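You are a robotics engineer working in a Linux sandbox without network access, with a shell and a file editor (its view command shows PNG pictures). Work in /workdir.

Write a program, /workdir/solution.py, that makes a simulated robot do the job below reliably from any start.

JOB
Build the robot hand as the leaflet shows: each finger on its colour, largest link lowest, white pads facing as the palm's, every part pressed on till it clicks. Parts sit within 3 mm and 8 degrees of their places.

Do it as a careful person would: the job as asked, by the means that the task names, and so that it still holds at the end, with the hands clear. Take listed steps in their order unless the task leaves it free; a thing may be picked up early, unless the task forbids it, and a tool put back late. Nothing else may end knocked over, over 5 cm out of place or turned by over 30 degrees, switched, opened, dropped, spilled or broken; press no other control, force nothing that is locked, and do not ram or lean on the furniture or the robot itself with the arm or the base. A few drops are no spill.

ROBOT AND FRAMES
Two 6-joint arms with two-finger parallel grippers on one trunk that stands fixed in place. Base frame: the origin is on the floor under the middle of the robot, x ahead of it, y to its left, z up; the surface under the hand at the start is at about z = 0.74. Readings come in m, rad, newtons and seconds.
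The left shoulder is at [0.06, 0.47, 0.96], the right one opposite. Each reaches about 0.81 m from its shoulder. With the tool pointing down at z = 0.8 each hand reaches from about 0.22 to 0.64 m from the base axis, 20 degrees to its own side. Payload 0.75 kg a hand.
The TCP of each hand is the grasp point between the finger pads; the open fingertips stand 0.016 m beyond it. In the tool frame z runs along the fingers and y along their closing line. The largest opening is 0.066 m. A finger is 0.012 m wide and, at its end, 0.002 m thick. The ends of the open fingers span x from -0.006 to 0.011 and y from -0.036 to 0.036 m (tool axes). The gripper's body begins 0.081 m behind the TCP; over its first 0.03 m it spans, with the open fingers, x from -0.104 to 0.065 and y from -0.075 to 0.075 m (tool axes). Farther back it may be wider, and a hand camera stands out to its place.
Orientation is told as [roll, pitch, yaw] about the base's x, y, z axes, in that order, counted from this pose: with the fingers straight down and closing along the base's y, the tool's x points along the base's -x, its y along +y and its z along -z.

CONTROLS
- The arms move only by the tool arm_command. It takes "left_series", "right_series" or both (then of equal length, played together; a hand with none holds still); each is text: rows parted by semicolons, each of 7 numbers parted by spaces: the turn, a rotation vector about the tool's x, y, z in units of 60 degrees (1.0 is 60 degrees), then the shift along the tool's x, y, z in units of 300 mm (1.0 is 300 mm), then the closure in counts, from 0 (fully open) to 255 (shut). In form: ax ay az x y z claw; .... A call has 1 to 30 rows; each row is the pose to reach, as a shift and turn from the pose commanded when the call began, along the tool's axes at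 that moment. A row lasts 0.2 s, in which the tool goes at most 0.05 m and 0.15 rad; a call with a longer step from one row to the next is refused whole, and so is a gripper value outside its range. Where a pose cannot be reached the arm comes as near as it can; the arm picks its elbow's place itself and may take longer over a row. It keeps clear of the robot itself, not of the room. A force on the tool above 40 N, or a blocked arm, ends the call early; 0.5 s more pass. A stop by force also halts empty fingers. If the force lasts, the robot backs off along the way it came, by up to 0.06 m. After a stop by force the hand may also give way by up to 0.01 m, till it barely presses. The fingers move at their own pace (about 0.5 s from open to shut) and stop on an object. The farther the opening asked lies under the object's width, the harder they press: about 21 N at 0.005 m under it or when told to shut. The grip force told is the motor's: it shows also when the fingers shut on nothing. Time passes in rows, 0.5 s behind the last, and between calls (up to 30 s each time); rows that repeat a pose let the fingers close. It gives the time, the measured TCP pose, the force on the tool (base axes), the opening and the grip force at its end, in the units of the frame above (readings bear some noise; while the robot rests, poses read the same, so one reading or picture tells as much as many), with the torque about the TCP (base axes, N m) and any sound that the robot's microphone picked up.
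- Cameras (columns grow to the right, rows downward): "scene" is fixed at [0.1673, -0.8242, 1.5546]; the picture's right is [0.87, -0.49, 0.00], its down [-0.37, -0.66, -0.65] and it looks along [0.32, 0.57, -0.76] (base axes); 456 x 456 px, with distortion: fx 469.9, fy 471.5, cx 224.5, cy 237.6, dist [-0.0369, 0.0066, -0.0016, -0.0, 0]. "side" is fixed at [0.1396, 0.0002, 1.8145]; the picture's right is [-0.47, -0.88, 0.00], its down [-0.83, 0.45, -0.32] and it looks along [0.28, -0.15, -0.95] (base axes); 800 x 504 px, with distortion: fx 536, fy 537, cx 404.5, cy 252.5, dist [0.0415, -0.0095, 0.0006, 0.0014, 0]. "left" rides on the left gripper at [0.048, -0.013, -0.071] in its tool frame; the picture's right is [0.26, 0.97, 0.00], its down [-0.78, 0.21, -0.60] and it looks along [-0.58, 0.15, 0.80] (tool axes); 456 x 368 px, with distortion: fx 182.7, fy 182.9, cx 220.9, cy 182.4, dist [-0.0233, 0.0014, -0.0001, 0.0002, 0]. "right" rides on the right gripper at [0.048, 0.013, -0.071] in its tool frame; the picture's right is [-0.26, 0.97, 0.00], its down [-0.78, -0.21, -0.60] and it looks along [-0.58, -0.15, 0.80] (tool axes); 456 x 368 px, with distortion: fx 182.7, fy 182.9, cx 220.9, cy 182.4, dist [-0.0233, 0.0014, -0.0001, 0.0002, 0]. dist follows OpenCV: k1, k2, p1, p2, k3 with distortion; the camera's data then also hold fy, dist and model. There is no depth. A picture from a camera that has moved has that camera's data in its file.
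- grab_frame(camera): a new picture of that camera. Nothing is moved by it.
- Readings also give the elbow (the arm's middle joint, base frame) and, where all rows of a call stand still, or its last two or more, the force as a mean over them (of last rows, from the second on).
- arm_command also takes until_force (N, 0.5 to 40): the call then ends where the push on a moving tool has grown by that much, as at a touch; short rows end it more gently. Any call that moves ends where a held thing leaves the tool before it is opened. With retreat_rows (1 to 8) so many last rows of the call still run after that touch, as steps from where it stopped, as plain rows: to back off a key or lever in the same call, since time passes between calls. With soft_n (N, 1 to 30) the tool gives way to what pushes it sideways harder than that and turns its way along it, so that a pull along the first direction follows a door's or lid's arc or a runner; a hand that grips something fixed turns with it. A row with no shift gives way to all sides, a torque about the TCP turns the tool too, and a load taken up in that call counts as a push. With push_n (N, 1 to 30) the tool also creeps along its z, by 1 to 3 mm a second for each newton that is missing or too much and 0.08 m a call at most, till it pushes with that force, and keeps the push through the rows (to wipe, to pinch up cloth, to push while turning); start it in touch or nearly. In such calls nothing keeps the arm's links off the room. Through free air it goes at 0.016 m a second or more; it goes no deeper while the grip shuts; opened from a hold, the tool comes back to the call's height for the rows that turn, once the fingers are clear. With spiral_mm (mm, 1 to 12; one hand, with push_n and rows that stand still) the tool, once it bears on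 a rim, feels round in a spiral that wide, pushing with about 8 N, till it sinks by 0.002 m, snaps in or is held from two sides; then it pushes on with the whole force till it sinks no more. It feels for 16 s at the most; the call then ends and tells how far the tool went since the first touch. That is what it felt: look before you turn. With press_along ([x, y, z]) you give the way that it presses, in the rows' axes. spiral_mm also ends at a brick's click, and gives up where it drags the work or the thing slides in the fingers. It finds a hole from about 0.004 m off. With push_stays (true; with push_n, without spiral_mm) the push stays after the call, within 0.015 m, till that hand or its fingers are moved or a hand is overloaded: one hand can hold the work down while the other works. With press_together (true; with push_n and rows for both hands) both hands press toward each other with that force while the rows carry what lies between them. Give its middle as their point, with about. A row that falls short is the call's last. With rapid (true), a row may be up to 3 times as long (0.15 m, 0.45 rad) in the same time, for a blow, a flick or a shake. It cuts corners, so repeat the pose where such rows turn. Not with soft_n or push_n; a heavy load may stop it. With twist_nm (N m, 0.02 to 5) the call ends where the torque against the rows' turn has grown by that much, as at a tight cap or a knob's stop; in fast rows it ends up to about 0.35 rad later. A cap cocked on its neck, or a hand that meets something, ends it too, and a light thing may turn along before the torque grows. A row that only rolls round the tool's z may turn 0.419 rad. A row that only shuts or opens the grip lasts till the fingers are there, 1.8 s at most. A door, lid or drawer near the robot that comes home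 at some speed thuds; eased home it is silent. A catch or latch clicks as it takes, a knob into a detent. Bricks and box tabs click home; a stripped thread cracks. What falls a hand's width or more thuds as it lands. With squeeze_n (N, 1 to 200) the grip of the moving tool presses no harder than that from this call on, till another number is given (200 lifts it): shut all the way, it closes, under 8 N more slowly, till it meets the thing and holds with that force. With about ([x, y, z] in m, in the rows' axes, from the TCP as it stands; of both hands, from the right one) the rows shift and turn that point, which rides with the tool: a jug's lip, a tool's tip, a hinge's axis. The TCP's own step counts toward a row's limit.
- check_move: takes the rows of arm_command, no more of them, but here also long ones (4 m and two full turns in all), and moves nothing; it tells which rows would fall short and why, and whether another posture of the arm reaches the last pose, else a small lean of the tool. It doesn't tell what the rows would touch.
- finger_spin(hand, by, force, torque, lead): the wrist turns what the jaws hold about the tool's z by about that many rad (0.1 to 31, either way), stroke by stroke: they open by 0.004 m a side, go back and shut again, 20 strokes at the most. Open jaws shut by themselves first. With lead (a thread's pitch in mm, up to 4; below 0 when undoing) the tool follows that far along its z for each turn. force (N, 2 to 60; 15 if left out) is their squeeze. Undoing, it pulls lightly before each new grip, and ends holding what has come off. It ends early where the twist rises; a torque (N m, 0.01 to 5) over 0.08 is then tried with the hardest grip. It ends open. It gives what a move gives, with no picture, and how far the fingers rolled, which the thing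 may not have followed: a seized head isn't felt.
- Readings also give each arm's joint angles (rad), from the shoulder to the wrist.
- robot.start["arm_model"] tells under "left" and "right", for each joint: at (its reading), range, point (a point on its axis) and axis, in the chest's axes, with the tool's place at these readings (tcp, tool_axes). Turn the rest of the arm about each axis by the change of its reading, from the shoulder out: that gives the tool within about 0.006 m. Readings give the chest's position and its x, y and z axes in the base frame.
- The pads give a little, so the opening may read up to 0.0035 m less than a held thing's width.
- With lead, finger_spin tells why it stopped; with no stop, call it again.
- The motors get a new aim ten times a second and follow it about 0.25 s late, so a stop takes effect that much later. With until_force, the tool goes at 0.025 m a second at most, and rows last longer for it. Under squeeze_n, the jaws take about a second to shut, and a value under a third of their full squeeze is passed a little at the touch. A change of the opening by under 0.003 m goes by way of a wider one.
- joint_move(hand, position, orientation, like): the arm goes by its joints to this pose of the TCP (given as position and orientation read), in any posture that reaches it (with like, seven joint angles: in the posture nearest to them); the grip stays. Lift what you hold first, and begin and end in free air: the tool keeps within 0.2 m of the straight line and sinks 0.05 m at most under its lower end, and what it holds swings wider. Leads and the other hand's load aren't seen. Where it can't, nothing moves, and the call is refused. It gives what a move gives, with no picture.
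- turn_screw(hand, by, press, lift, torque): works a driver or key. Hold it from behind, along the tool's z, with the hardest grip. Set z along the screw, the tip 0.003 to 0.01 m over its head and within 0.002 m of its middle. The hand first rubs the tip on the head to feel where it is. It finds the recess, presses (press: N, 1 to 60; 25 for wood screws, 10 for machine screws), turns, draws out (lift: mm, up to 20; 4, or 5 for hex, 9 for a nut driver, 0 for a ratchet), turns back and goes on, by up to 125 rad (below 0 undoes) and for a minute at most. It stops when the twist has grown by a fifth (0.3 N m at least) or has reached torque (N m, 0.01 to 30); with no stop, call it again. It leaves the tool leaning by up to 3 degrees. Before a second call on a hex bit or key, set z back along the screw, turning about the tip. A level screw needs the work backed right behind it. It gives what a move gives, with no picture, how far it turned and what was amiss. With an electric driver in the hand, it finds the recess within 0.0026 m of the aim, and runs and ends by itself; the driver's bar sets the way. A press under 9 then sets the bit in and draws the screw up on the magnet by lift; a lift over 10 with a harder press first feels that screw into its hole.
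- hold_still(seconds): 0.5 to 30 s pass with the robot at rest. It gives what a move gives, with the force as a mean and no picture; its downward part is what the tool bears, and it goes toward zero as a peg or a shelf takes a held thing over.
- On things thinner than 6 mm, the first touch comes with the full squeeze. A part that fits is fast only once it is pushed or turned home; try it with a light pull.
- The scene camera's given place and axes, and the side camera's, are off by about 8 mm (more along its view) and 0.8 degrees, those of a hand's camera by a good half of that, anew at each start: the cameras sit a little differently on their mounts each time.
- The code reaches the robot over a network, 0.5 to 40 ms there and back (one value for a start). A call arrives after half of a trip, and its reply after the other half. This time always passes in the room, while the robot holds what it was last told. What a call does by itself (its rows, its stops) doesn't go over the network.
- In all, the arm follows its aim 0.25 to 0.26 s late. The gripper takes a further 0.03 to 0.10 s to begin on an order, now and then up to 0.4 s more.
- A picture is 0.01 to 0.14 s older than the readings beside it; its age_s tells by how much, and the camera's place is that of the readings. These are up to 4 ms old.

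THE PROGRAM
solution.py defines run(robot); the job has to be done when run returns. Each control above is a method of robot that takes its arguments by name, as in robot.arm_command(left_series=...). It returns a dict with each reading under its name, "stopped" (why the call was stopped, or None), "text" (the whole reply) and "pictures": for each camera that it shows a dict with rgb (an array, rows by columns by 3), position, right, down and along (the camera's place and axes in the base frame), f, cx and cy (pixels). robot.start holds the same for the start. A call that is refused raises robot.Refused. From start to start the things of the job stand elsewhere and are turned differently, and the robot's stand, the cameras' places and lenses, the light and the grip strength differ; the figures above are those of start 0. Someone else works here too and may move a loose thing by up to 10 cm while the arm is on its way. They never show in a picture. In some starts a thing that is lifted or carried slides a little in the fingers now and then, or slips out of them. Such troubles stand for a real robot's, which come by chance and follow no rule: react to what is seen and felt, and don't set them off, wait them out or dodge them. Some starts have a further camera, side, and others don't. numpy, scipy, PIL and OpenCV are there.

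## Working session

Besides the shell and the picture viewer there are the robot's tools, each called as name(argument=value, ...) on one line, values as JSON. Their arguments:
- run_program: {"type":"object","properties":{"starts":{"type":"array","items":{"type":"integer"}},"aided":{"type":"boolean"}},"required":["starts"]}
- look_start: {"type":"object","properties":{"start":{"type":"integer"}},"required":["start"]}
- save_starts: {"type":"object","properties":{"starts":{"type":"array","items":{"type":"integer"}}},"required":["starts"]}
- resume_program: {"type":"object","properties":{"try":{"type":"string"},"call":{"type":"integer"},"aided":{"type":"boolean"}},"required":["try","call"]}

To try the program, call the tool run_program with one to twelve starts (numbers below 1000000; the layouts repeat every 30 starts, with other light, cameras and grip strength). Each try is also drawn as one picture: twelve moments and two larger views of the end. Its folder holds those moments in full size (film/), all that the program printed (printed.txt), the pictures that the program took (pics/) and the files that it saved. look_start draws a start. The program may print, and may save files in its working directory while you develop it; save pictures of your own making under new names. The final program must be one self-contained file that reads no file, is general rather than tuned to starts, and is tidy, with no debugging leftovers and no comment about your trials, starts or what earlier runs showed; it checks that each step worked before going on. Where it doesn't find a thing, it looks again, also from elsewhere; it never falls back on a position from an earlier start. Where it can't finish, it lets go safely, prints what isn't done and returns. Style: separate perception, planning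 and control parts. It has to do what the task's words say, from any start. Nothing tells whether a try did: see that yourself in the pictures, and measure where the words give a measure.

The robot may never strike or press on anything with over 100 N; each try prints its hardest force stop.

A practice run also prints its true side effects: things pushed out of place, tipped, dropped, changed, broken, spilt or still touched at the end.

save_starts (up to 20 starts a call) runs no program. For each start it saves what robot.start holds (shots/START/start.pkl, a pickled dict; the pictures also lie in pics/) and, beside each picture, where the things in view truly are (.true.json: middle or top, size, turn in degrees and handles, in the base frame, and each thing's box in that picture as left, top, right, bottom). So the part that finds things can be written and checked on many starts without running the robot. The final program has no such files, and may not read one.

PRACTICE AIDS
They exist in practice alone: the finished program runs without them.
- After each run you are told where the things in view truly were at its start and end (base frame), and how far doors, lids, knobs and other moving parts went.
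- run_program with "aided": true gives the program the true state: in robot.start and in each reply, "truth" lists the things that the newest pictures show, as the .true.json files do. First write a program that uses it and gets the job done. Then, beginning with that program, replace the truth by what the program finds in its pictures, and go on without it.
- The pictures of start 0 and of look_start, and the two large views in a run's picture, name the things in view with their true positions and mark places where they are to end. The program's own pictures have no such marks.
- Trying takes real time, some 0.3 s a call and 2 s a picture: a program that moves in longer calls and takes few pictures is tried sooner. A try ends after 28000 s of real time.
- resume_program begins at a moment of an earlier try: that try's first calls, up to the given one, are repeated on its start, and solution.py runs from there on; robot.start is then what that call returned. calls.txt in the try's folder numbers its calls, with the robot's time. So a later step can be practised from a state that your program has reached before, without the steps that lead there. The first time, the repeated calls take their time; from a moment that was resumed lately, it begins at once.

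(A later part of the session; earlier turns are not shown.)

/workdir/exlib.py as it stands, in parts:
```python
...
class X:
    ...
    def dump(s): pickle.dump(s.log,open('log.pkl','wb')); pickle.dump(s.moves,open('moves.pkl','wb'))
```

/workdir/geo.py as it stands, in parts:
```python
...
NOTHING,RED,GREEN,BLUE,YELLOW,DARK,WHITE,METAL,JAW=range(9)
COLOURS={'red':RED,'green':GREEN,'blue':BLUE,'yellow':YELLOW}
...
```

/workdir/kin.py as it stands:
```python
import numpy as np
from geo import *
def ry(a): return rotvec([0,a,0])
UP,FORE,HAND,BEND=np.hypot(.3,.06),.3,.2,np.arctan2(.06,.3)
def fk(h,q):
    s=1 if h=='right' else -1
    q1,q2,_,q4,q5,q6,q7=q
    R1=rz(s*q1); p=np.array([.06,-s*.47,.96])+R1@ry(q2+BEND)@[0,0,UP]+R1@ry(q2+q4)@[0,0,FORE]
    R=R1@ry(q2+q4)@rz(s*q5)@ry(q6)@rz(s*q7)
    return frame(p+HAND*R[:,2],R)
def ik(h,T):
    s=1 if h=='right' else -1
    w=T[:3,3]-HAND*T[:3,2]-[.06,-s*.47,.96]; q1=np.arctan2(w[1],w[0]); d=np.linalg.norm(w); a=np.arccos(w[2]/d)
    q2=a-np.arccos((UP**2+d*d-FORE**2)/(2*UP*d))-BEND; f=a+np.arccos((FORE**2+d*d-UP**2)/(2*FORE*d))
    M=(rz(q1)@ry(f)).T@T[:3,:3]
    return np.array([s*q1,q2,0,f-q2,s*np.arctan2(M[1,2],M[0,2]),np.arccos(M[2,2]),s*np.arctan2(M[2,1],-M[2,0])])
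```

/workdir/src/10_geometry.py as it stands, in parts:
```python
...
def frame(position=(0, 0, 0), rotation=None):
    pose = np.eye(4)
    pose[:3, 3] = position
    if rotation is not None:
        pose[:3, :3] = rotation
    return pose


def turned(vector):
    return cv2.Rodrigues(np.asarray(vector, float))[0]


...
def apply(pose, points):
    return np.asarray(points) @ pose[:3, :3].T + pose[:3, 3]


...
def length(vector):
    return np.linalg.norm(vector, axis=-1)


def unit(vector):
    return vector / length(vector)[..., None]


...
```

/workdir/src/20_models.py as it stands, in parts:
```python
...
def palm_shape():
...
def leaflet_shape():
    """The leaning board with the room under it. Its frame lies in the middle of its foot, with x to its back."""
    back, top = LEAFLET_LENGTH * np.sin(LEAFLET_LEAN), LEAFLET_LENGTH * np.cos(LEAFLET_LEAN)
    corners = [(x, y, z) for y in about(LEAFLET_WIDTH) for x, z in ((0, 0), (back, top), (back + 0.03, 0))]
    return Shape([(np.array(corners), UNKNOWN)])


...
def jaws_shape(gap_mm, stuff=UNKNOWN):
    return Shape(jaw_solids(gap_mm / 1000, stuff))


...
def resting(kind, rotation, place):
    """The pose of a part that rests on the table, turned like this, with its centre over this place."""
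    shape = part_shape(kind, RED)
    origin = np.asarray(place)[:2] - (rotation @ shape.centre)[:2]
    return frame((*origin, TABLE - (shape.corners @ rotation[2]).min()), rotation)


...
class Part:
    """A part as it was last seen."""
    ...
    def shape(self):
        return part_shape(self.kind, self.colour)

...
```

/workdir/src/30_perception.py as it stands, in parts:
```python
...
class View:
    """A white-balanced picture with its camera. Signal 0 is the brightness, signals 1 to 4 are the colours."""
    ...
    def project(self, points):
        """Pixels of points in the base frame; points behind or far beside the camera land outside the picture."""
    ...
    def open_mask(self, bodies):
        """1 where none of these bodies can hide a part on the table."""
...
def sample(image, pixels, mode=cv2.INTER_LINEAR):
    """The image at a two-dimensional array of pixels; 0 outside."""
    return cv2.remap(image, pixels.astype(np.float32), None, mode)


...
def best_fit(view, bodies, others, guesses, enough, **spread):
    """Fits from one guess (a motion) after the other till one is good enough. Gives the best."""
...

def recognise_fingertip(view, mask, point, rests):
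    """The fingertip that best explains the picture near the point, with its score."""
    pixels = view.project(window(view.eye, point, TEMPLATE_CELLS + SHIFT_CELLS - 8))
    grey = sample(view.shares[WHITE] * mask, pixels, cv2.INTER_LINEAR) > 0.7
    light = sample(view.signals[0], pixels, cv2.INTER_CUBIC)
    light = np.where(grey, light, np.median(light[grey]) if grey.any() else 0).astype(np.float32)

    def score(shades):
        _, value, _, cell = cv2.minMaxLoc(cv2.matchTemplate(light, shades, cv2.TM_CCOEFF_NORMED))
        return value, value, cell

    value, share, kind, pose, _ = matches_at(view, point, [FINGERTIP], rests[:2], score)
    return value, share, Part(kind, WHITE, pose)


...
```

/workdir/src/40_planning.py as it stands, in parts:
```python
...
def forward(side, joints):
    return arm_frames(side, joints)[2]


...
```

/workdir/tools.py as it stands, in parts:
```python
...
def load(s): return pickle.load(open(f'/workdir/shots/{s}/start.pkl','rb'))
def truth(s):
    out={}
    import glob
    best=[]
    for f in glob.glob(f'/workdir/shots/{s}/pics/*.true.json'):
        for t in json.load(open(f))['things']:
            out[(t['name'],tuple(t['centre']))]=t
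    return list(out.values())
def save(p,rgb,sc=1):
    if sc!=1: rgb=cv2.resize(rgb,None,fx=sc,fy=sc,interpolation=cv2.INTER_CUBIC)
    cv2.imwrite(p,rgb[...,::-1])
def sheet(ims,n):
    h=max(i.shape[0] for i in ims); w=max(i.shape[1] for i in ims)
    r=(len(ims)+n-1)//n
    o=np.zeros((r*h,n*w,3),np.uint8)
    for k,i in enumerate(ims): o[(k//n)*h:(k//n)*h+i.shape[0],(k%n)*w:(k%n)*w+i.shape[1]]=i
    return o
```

```bash
cd /workdir; cat src/40_planning.py lib.py t21.py t22.py tools.py
```

```text
# ======================================================================================================================
# Planning
# ======================================================================================================================

# ---- The arms' kinematics: waist, shoulder, elbow, forearm roll, wrist, hand roll ------------------------------------

SIDES = ("left", "right")
SHOULDERS = {"left": np.array([0.06, 0.47, 0.96]), "right": np.array([0.06, -0.47, 0.96])}
UPPER_ARM, FOREARM, HAND, CRANK = np.hypot(0.3, 0.06), 0.3, 0.2, np.arctan2(0.06, 0.3)
LOWEST = np.array([-2.0, -1.3, 0.5, -2.9, 0.3, -2.9])
HIGHEST = np.array([2.0, 1.15, 2.9, 2.9, 2.1, 2.9])
DOWN = np.diag([-1.0, 1.0, -1.0])


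def arm_frames(side, joints):
    """Elbow, wrist, tool pose, and the six joints' axes."""
    waist = turned(Z * joints[0])
    forearm = waist @ turned(Y * (joints[1] + joints[2]))
    rolled = forearm @ turned(Z * joints[3])
    hand = rolled @ turned(Y * joints[4]) @ turned(Z * joints[5])
    elbow = SHOULDERS[side] + UPPER_ARM * (waist @ turned(Y * (joints[1] + CRANK)))[:, 2]
    wrist = elbow + FOREARM * forearm[:, 2]
    axes = np.array([Z, waist[:, 1], waist[:, 1], forearm[:, 2], rolled[:, 1], hand[:, 2]])
    return elbow, wrist, frame(wrist + HAND * hand[:, 2], hand), axes


def forward(side, joints):
    return arm_frames(side, joints)[2]


def backward(side, pose):
    """Joint angles for a tool pose; out of reach, the arm comes out stretched."""
    wrist = pose[:3, 3] - HAND * pose[:3, 2] - SHOULDERS[side]
    reach = np.sqrt(wrist @ wrist)
    slope = np.arccos(wrist[2] / reach)
    upper = slope - np.arccos(min(1, (UPPER_ARM ** 2 + reach ** 2 - FOREARM ** 2) / (2 * UPPER_ARM * reach)))
    lower = slope + np.arccos(min(1, (FOREARM ** 2 + reach ** 2 - UPPER_ARM ** 2) / (2 * FOREARM * reach)))
    hand = (turned(Z * heading(wrist)) @ turned(Y * lower)).T @ pose[:3, :3]
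    return np.array([heading(wrist), upper - CRANK, lower - upper + CRANK, np.arctan2(hand[1, 2], hand[0, 2]),
                     np.arccos(np.clip(hand[2, 2], -1, 1)), np.arctan2(hand[2, 1], -hand[2, 0])])


def comfortable(joints):
    return (joints > LOWEST).all() and (joints < HIGHEST).all()


def calibrate(sightings):
    """The zero errors of both arms' joints and the palm's pose, from (side, joints read, palm in the tool frame)."""
    middle = palm_shape().centre

    def unpack(x):
        return dict(zip(SIDES, x[:12].reshape(2, 6))), frame(x[12:15], turned(Z * x[15]))

    def misses(x):
        errors, palm = unpack(x)
        out = [x[:12] / np.tile([0.03, 0.025, 0.025, 0.06, 0.05, 0.07], 2), [(x[14] - TABLE) / 0.001]]
        for side, joints, relative in sightings:
            tool = forward(side, joints + errors[side])
            seen = tool @ relative
            out += [(apply(seen, middle) - apply(palm, middle)) / 0.0025,
                    turn_of(seen[:3, :3] @ palm[:3, :3].T) / 0.012,
                    (tool - forward(side, joints))[:3, 3] / 0.012]
        return np.concatenate(out)

    side, joints, relative = sightings[0]
    guess = forward(side, joints) @ relative
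    start = np.concatenate([np.zeros(12), guess[:2, 3], [TABLE, heading(guess[:3, 0])]])
    return unpack(least_squares(misses, start, loss="soft_l1", f_scale=1.5).x)


import glob,os
for _f in sorted(glob.glob('/workdir/src/[0-8]*.py')): exec(compile(open(_f).read(),_f,'exec'))
from lib import *; from tools import *; import time
np.set_printoptions(linewidth=200,suppress=True,precision=1)
ref={(s,h,i):(Tt,eye) for s,h,i,Tr,Tt,eye,r,n in pickle.load(open('err.pkl','rb')) if n>230 and r<.6}
res=pickle.load(open('palms.pkl','rb')); out={}
for s in (0,3,9,18,6):
    L=pickle.load(open(f'runs/008_start{s}/log.pkl','rb')); S=[]; V=[]; t0=time.time()
    for h in SIDES:
        LL=[l for l in L if l['cam']==h]; E=[find_eye(l['pic'],h,.066) for l in LL[:4]]
        print(s,h,[((1000*(e-nominal_eye(h))[:3,3]).round(1).tolist(),round(sh,2)) for e,sh in E]); eye=max(E,key=lambda e:e[1])[0]; n=0
        for i,l in enumerate(LL):
            Tr=camera_of(l['pic'])@inverse(nominal_eye(h)); q=backward(h,Tr); Tr=forward(h,q); v=View(l['pic'],Tr@eye)
            V.append((h,i,q,eye,l['pic']))
            P=find_palm(v,(jaws_shape(66),Tr))
            if P is not None: S.append((h,q,inverse(Tr)@P)); n+=1
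        print(' palm views',n)
    t1=time.time(); err,palm=calibrate(S); print(' ',np.degrees(err['left']),np.degrees(err['right']),1000*palm[:3,3],np.degrees(heading(palm[:3,0])).round(2),1000*res[s][0][:3,3])
    D=np.array([np.r_[1000*(forward(h,q+err[h])-ref[s,h,i][0])[:3,3],np.degrees(turn_of(forward(h,q+err[h])[:3,:3]@ref[s,h,i][0][:3,:3].T))] for h,i,q,_,_ in V if (s,h,i) in ref])
    print('  rms',np.sqrt((D**2).mean(0)),'max',np.abs(D).max(0)); t2=time.time()
    views=[]
    for h,i,q,eye,pic in V:
        T=forward(h,q+err[h]); v=View(pic,T@eye); views.append((v,v.open_mask([(jaws_shape(66),T),(palm_shape(),palm)])))
    t3=time.time(); lf=find_leaflet(views[::2],palm); print('  leaflet',None if lf is None else (1000*(lf-palm)[:2,3],np.degrees(heading(lf[:3,0]))),'t',np.diff([t0,t1,t2,t3,time.time()]))
    out[s]=(err,palm,lf,V)
pickle.dump(out,open('cal.pkl','wb'))
from lib import *; from tools import *; import time,sys
np.set_printoptions(linewidth=200,suppress=True,precision=1)
cal=pickle.load(open('cal.pkl','rb')); NAMES={v:k for k,v in COLOURS.items()}
rows=[]; bad=[]; T=[]
for s in (0,3,9,18,6):
    err,palm,lf,V=cal[s]; tr=truth(s); seen=np.zeros(16,int)
    for h,i,q,eye,pic in V:
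        t0=time.time(); Tt=forward(h,q+err[h]); v=View(pic,Tt@eye); fx=[(jaws_shape(66),Tt),(palm_shape(),palm),(leaflet_shape(),lf)]; m=v.open_mask(fx)
        P=find_parts(v,m,fx,[0]); T.append(time.time()-t0)
        for p in P:
            d=[length((p.centre-t['centre'])[:2]) for t in tr]; k=np.argmin(d); t=tr[k]; dist=length(p.centre-v.eye)
            dy=(np.degrees(heading(p.pose[:3,0]))-t['yaw']+180)%360-180 if p.kind is not FINGERTIP else 0
            st='false' if d[k]>.028 else 'kind' if t['name']!=str(p) else 'yaw' if abs(dy)>25 else 'ok'
            rows.append((st,p.kind.name,dist,d[k],dy,p.share,p.weight)); seen[k]+=st=='ok'
            if st!='ok':
                print(s,h,i,st,p,'|',t['name'],'d %.0f dist %.2f dy %.0f share %.2f w %.1f'%(1000*d[k],dist,dy,p.share,p.weight),p.votes,round(getattr(p,'edges',-1),2),1000*(p.centre-palm[:3,3])[:2])
                bad.append(np.clip(cv2.resize(sample(pic['rgb'],v.project(window(v.eye,p.centre,30))),None,fx=2,fy=2)*1.4,0,255).astype(np.uint8))
    print(s,'seen',seen)
print('time',np.mean(T),np.median(T)); save('v/a.png',sheet(bad,14))
for k in LAYERS:
    r=np.array([x[2:] for x in rows if x[0]=='ok' and x[1]==k.name]); print(k.name,len(r),'pos',1000*np.percentile(r[:,1],[50,90,100]),'yaw',np.percentile(np.abs(r[:,2]),[50,90,100]),'share',100*np.percentile(r[:,3],[0,10,50]))
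import pickle, json, numpy as np, cv2
def load(s): return pickle.load(open(f'/workdir/shots/{s}/start.pkl','rb'))
def truth(s):
    out={}
    import glob
    best=[]
    for f in glob.glob(f'/workdir/shots/{s}/pics/*.true.json'):
        for t in json.load(open(f))['things']:
            out[(t['name'],tuple(t['centre']))]=t
    return list(out.values())
def save(p,rgb,sc=1):
    if sc!=1: rgb=cv2.resize(rgb,None,fx=sc,fy=sc,interpolation=cv2.INTER_CUBIC)
    cv2.imwrite(p,rgb[...,::-1])
def sheet(ims,n):
    h=max(i.shape[0] for i in ims); w=max(i.shape[1] for i in ims)
    r=(len(ims)+n-1)//n
    o=np.zeros((r*h,n*w,3),np.uint8)
    for k,i in enumerate(ims): o[(k//n)*h:(k//n)*h+i.shape[0],(k%n)*w:(k%n)*w+i.shape[1]]=i
    return o
```

View /workdir/start0/pics/000_side.png

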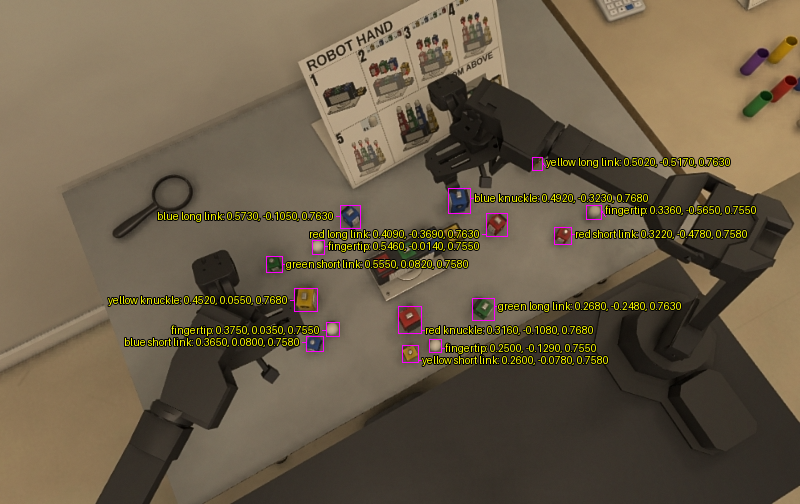

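```bash
cd /workdir; cat e3.py | head -80; cat exlib.py | head -120; cat mk.sh; ls runs; cat > t23.py <<'E'
from lib import *; from tools import *
L=pickle.load(open('runs/008_start3/log.pkl','rb'))
ims=[l['pic']['rgb'] for l in L if l['cam']=='right'][:12]
save('v/a.png',sheet(ims,4))
E
python t23.py
```

```text
def run(robot):
    h='right'; log=[]
    r=robot.joint_move(hand=h,position=[.42,-.55,.95],orientation=[0,0,0]); print(extra(r))
    cmd=frame([.42,-.55,.95],ori(0))
    def go(T,hold=2,tag='',**k):
        nonlocal cmd
        r=robot.arm_command(right_series=rows(cmd[:3,3],cmd[:3,:3],T[:3,3],T[:3,:3],255,hold,.02),**k); cmd=T
        log.append((tag,ik(h,T),ik(h,frame(*pose(r,h))),r['right_ft_force'],r['right_wrist_torque']))
        if extra(r): print(tag,extra(r))
        if r['stopped']: cmd=frame(*pose(r,h))
    for x,y in ((.42,-.55),(.50,-.20)):
        go(frame([x,y,.9],ori(0)),tag='up')
        for z in (.78,.77,.765,.76,.755,.75,.745,.74,.735,.73): go(frame([x,y,z],ori(0)),tag='z%.3f'%z)
        for d in ((.008,0,0,0,0),(-.008,0,0,0,0),(0,.015,0,0,0),(0,-.015,0,0,0),(0,0,4,0,0),(0,0,-4,0,0),(0,0,0,3,0),(0,0,0,-3,0),(0,0,0,0,4),(0,0,0,0,-4)):
            go(frame([x+d[0],y+d[1],.735],ori(*d[2:])),tag=str(d))
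        go(frame([x,y,.9],ori(0)),tag='up')
    pickle.dump(log,open('e3.pkl','wb'))
    for x in (.3,.26,.24,.22,.2,.18,.16):
      for y,yaw in ((-.05,0),(-.05,90),(-.45,0),(-.45,90)):
        T=frame([x,y,.765],ori(yaw)); D=inv(cmd)@T
        t0=time.time()
        r=robot.check_move(right_series=' '.join('%.5f'%v for v in [*(Rotation.from_matrix(D[:3,:3]).as_rotvec()/np.radians(60)),*(D[:3,3]/.3)])+' 255'); print(x,y,yaw,round(time.time()-t0,1),r['text'][:160])
import numpy as np, time, pickle
from scipy.spatial.transform import Rotation as Rot
R0=np.diag([-1.,1,-1])
def pose(r,h): return np.array(r[h+'_position']), Rot.from_euler('xyz',r[h+'_orientation']).as_matrix()@R0
def ori(yaw,pitch=0,roll=0): return Rot.from_euler('xyz',np.radians([roll,pitch,yaw])).as_matrix()@R0
def rows(p,R,p1,R1,claw,hold=1,step=0.04):
    d=R.T@(p1-p); w=Rot.from_matrix(R.T@R1).as_rotvec()
    n=max(1,int(np.ceil(max(np.linalg.norm(d)/step,np.linalg.norm(w)/0.14))))
    o=[]
    for k in list(range(1,n+1))+[n]*hold:
        o.append(' '.join('%.5f'%x for x in [*(w*k/n/np.radians(60)),*(d*k/n/0.3)])+' %d'%claw)
    return ';'.join(o)
def extra(r):
    return [l for l in r['text'].split('\n') if not l.startswith(('left_','right_','chest','time_s','left joints','right joints'))]
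class X:
    def __init__(s,robot):
        s.robot=robot; s.r=robot.start; s.log=[]; s.moves=[]
        s.cmd={h:pose(s.r,h) for h in('left','right')}; s.claw={'left':0,'right':0}
    def go(s,h,p,R,claw=None,hold=1,step=0.04,**k):
        if claw is not None: s.claw[h]=claw
        r=s.robot.arm_command(**{h+'_series':rows(*s.cmd[h],np.array(p),R,s.claw[h],hold,step)},**k)
        s.cmd[h]=(np.array(p),R); s.r=r
        s.moves.append((h,np.array(p),R,hold,{k:v for k,v in r.items() if k not in('pictures','truth')}))
        e=pose(r,h)[0]-p; w=np.degrees(Rot.from_matrix(pose(r,h)[1]@R.T).as_rotvec())
        print('GO',h,np.round(p,3),r['time_s'],np.round(1000*e,1),np.round(w,1),r[h+'_ft_force'],r[h+'_finger_gap'],extra(r))
        if r['stopped'] or np.linalg.norm(e)>0.025 or np.linalg.norm(w)>4: s.cmd[h]=pose(r,h); print('RESET')
        return r
    def pic(s,c,tag=''):
        r=s.robot.grab_frame(camera=c)
        s.log.append(dict(cam=c,tag=tag,pic=r['pictures'][c],truth=r.get('truth'),read={k:v for k,v in s.r.items() if k not in('pictures','truth','text')}))
        return r['pictures'][c]
    def dump(s): pickle.dump(s.log,open('log.pkl','wb')); pickle.dump(s.moves,open('moves.pkl','wb'))
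cat exlib.py geo.py kin.py proto.py | grep -v "^from geo" > solution.py; echo "JOBS=$1" >> solution.py
003_start0
004_start0
005_start0
006_start0
007_start0
007_start1
007_start2
008_start0
008_start18
008_start3
008_start6
008_start9
009_start18
```

View /workdir/v/a.png

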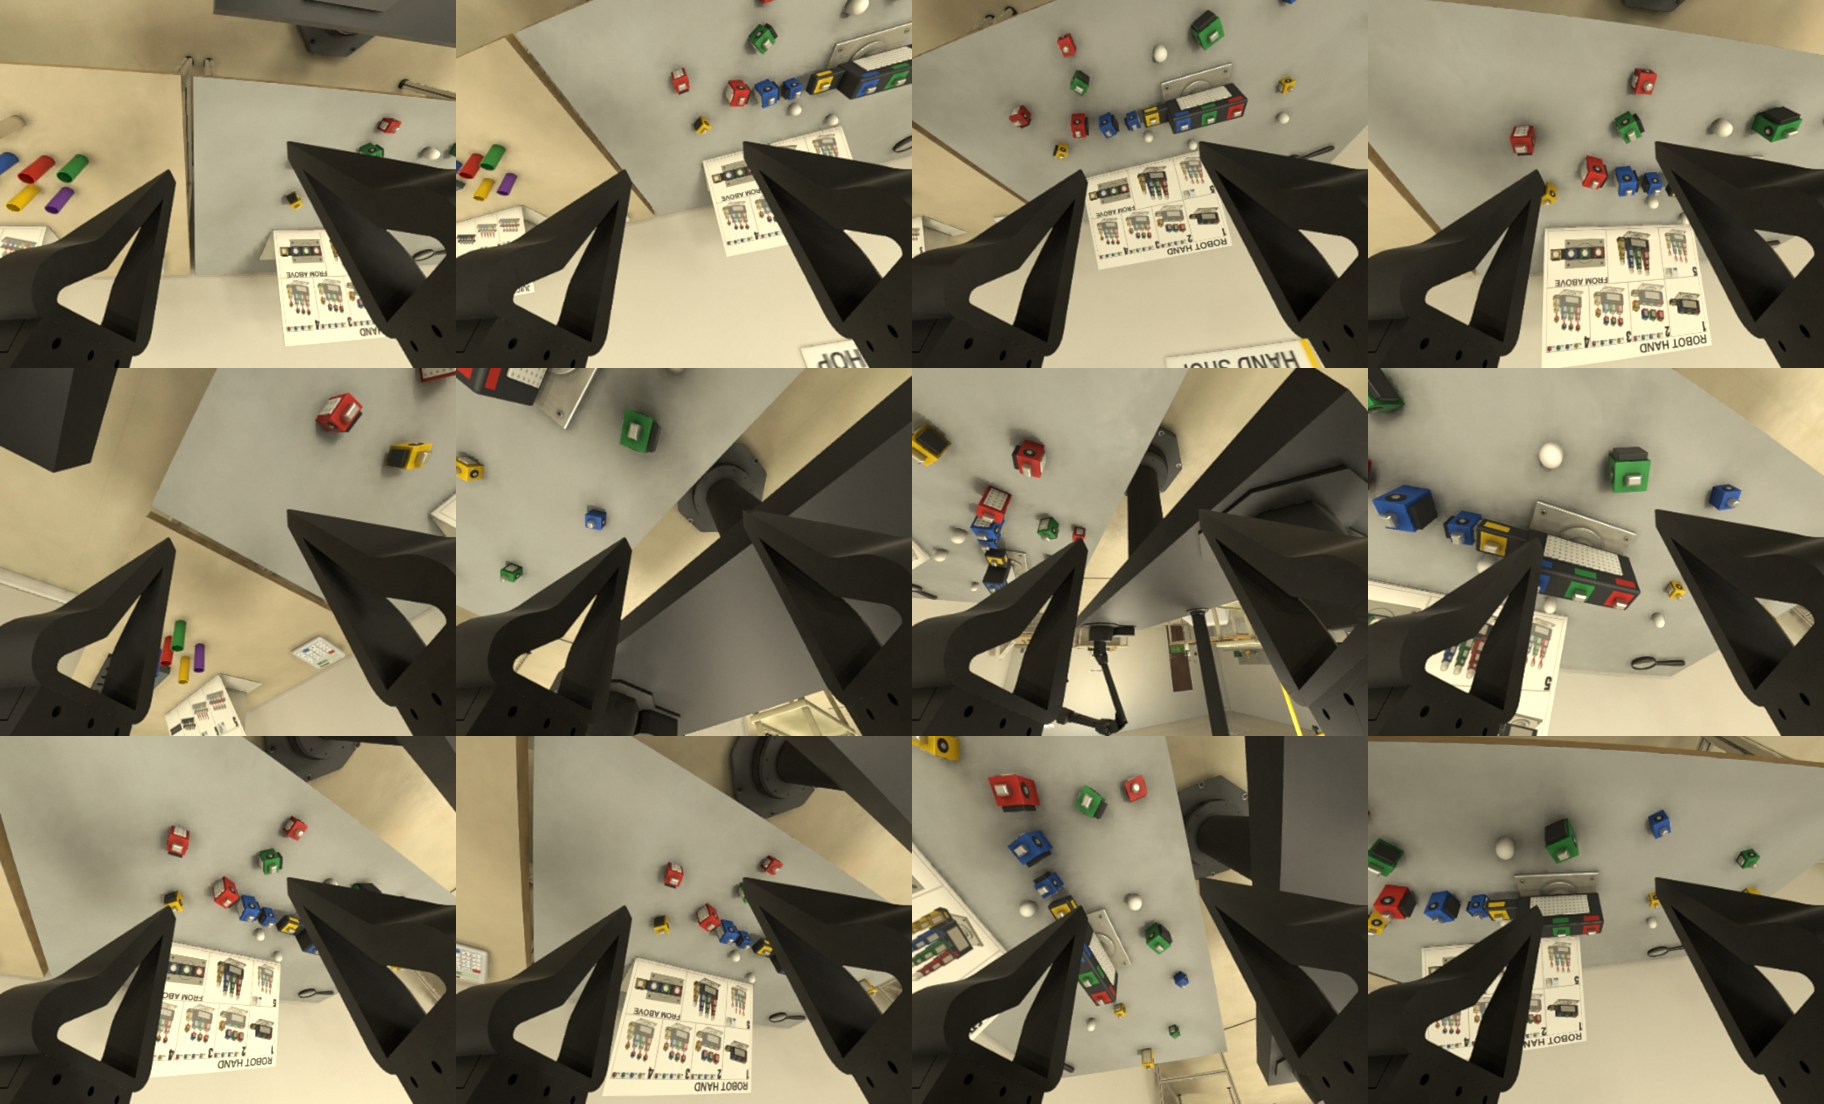

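```bash
cd /workdir; cat > t24.py <<'E'
from lib import *; from tools import *; import time,sys
np.set_printoptions(linewidth=200,suppress=True,precision=2)
cal=pickle.load(open('cal.pkl','rb')); NAMES={v:k for k,v in COLOURS.items()}; KN={k.name:k for k in LAYERS}
tex={}; stats={}; fits=[]
g=np.mgrid[-30:30:.25,-30:30:.25].transpose(1,2,0)/1000
for s in (0,3,9,18,6):
    err,palm,lf,V=cal[s]; tr=truth(s)
    P=[Part(KN[t['name'].split(' ',1)[1]],NAMES[t['name'].split()[0]],None) if t['name']!='fingertip' else Part(FINGERTIP,WHITE,None) for t in tr]
    for p,t in zip(P,tr): p.pose=resting(p.kind,turned(Z*t.get('yaw',0)*DEGREE),t['centre'])
    for h,i,q,eye,pic in V:
        Tt=forward(h,q+err[h]); v=View(pic,Tt@eye); fx=[(jaws_shape(66),Tt),(palm_shape(),palm),(leaflet_shape(),lf)]; m=v.open_mask(fx)
        img=pic['rgb'].astype(np.float32); plain=img[::3,::3].reshape(-1,3); plain=plain[(plain.min(1)>45)&(plain.max(1)<245)]
        img/=np.median(plain/plain.mean(1,keepdims=True),0)*np.median(plain.mean(1))
        for p in P:
            d=length(p.centre-v.eye)
            if d>.27 or p.kind is FINGERTIP or sample(m,v.project(apply(p.pose,p.shape.corners))[None]).min()<1: continue
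            oth=fx+[o.body for o in P if o is not p]
            mo,sh=best_fit(v,[p.body],oth,[np.eye(4)]+[frame(.007*e) for e in (X,-X,Y,-Y)],.9,shift=(.008,.008,.003),turn=(.01,.01,.04),reach=9)
            if sh<.75: continue
            T=mo@p.pose; k=p.kind; fits.append((s,h,i,k.name,p.colour,T))
            ring=apply(T,.035*np.array([[np.cos(a),np.sin(a),0] for a in np.arange(12)*.52])); tb=np.median(sample(img,v.project(ring)[None])[0],0)
            for name,o,u,w,n in (('pad',[0,-k.depth/2000-.002,.022],X,Z,-Y),('back',[0,k.depth/2000+(.007 if k.motor else 0),.022],X,Z,Y),('side',[k.width/2000,0,.022],Y,Z,X),('side',[-k.width/2000,0,.022],Y,Z,-X),('top',[0,0,k.height/1000],X,Y,Z),('peg',[0,0,k.height/1000+PEG],X,Y,Z)):
                c=unit(v.eye-apply(T,o))@(T[:3,:3]@n)
                if c<.35: continue
                pts=apply(T,np.array(o)+g[...,1:]*u-g[...,:1]*w); im=sample(img,v.project(pts),cv2.INTER_CUBIC)
                wt=c**2/d**4; a=tex.setdefault((k.name,name),[0,0,0]); a[0]=a[0]+wt*np.dstack([im.min(2)]*3)/tb.mean() ; a[1]+=wt; a[2]+=1
                at=lambda x,y: im[int(120-y*4),int(120+x*4)]/tb.mean()
                if k is KNUCKLE:
                    for nm,xy in {'pad':[('padw',(0,0))],'back':[('motor',(0,5))],'side':[('side%d'%p.colour,(0,-10))],'top':[('top%d'%p.colour,(12,0))],'peg':[('peg',(0,0))]}[name]: stats.setdefault(nm,[]).append(at(*xy))
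                stats.setdefault('table',[]).append(tb)
pickle.dump(fits,open('fits.pkl','wb'))
for k,a in sorted(stats.items()): a=np.array(a); print(k,len(a),a.mean(0),a.std(0))
ims=[]
for k in LINKS:
    for f in ('pad','back','side','top','peg'):
        a=tex.get((k.name,f)); im=np.zeros((240,240,3),np.uint8) if a is None else np.clip(a[0]/a[1]*170,0,255).astype(np.uint8)
        for x in range(0,240,20): im[x,::20]=(255,0,0)
        cv2.putText(im,'%s %d'%(f,a[2] if a else 0),(3,14),0,.5,(255,255,0)); ims.append(im)
save('v/a.png',sheet(ims,5),1.3)
E
time python t24.py
```

```text
motor 2 [0.28 0.27 0.26] [0.01 0.02 0.02]
peg 21 [1.57 1.57 1.57] [0.28 0.31 0.39]
side1 3 [0.64 0.22 0.18] [0.07 0.02 0.02]
side2 2 [0.22 0.53 0.26] [0.04 0.08 0.05]
side4 1 [0.89 0.72 0.13] [0. 0. 0.]
table 110 [0.91 0.9  0.9 ] [0.09 0.09 0.09]
top1 6 [1.24 0.58 0.56] [0.06 0.28 0.29]
top2 11 [0.58 1.02 0.67] [0.49 0.36 0.49]
top3 3 [0.43 0.7  1.33] [0.08 0.08 0.1 ]
top4 1 [1.51 1.24 0.31] [0. 0. 0.]
real	0m33.160s
user	0m47.953s
sys	0m0.934s
```

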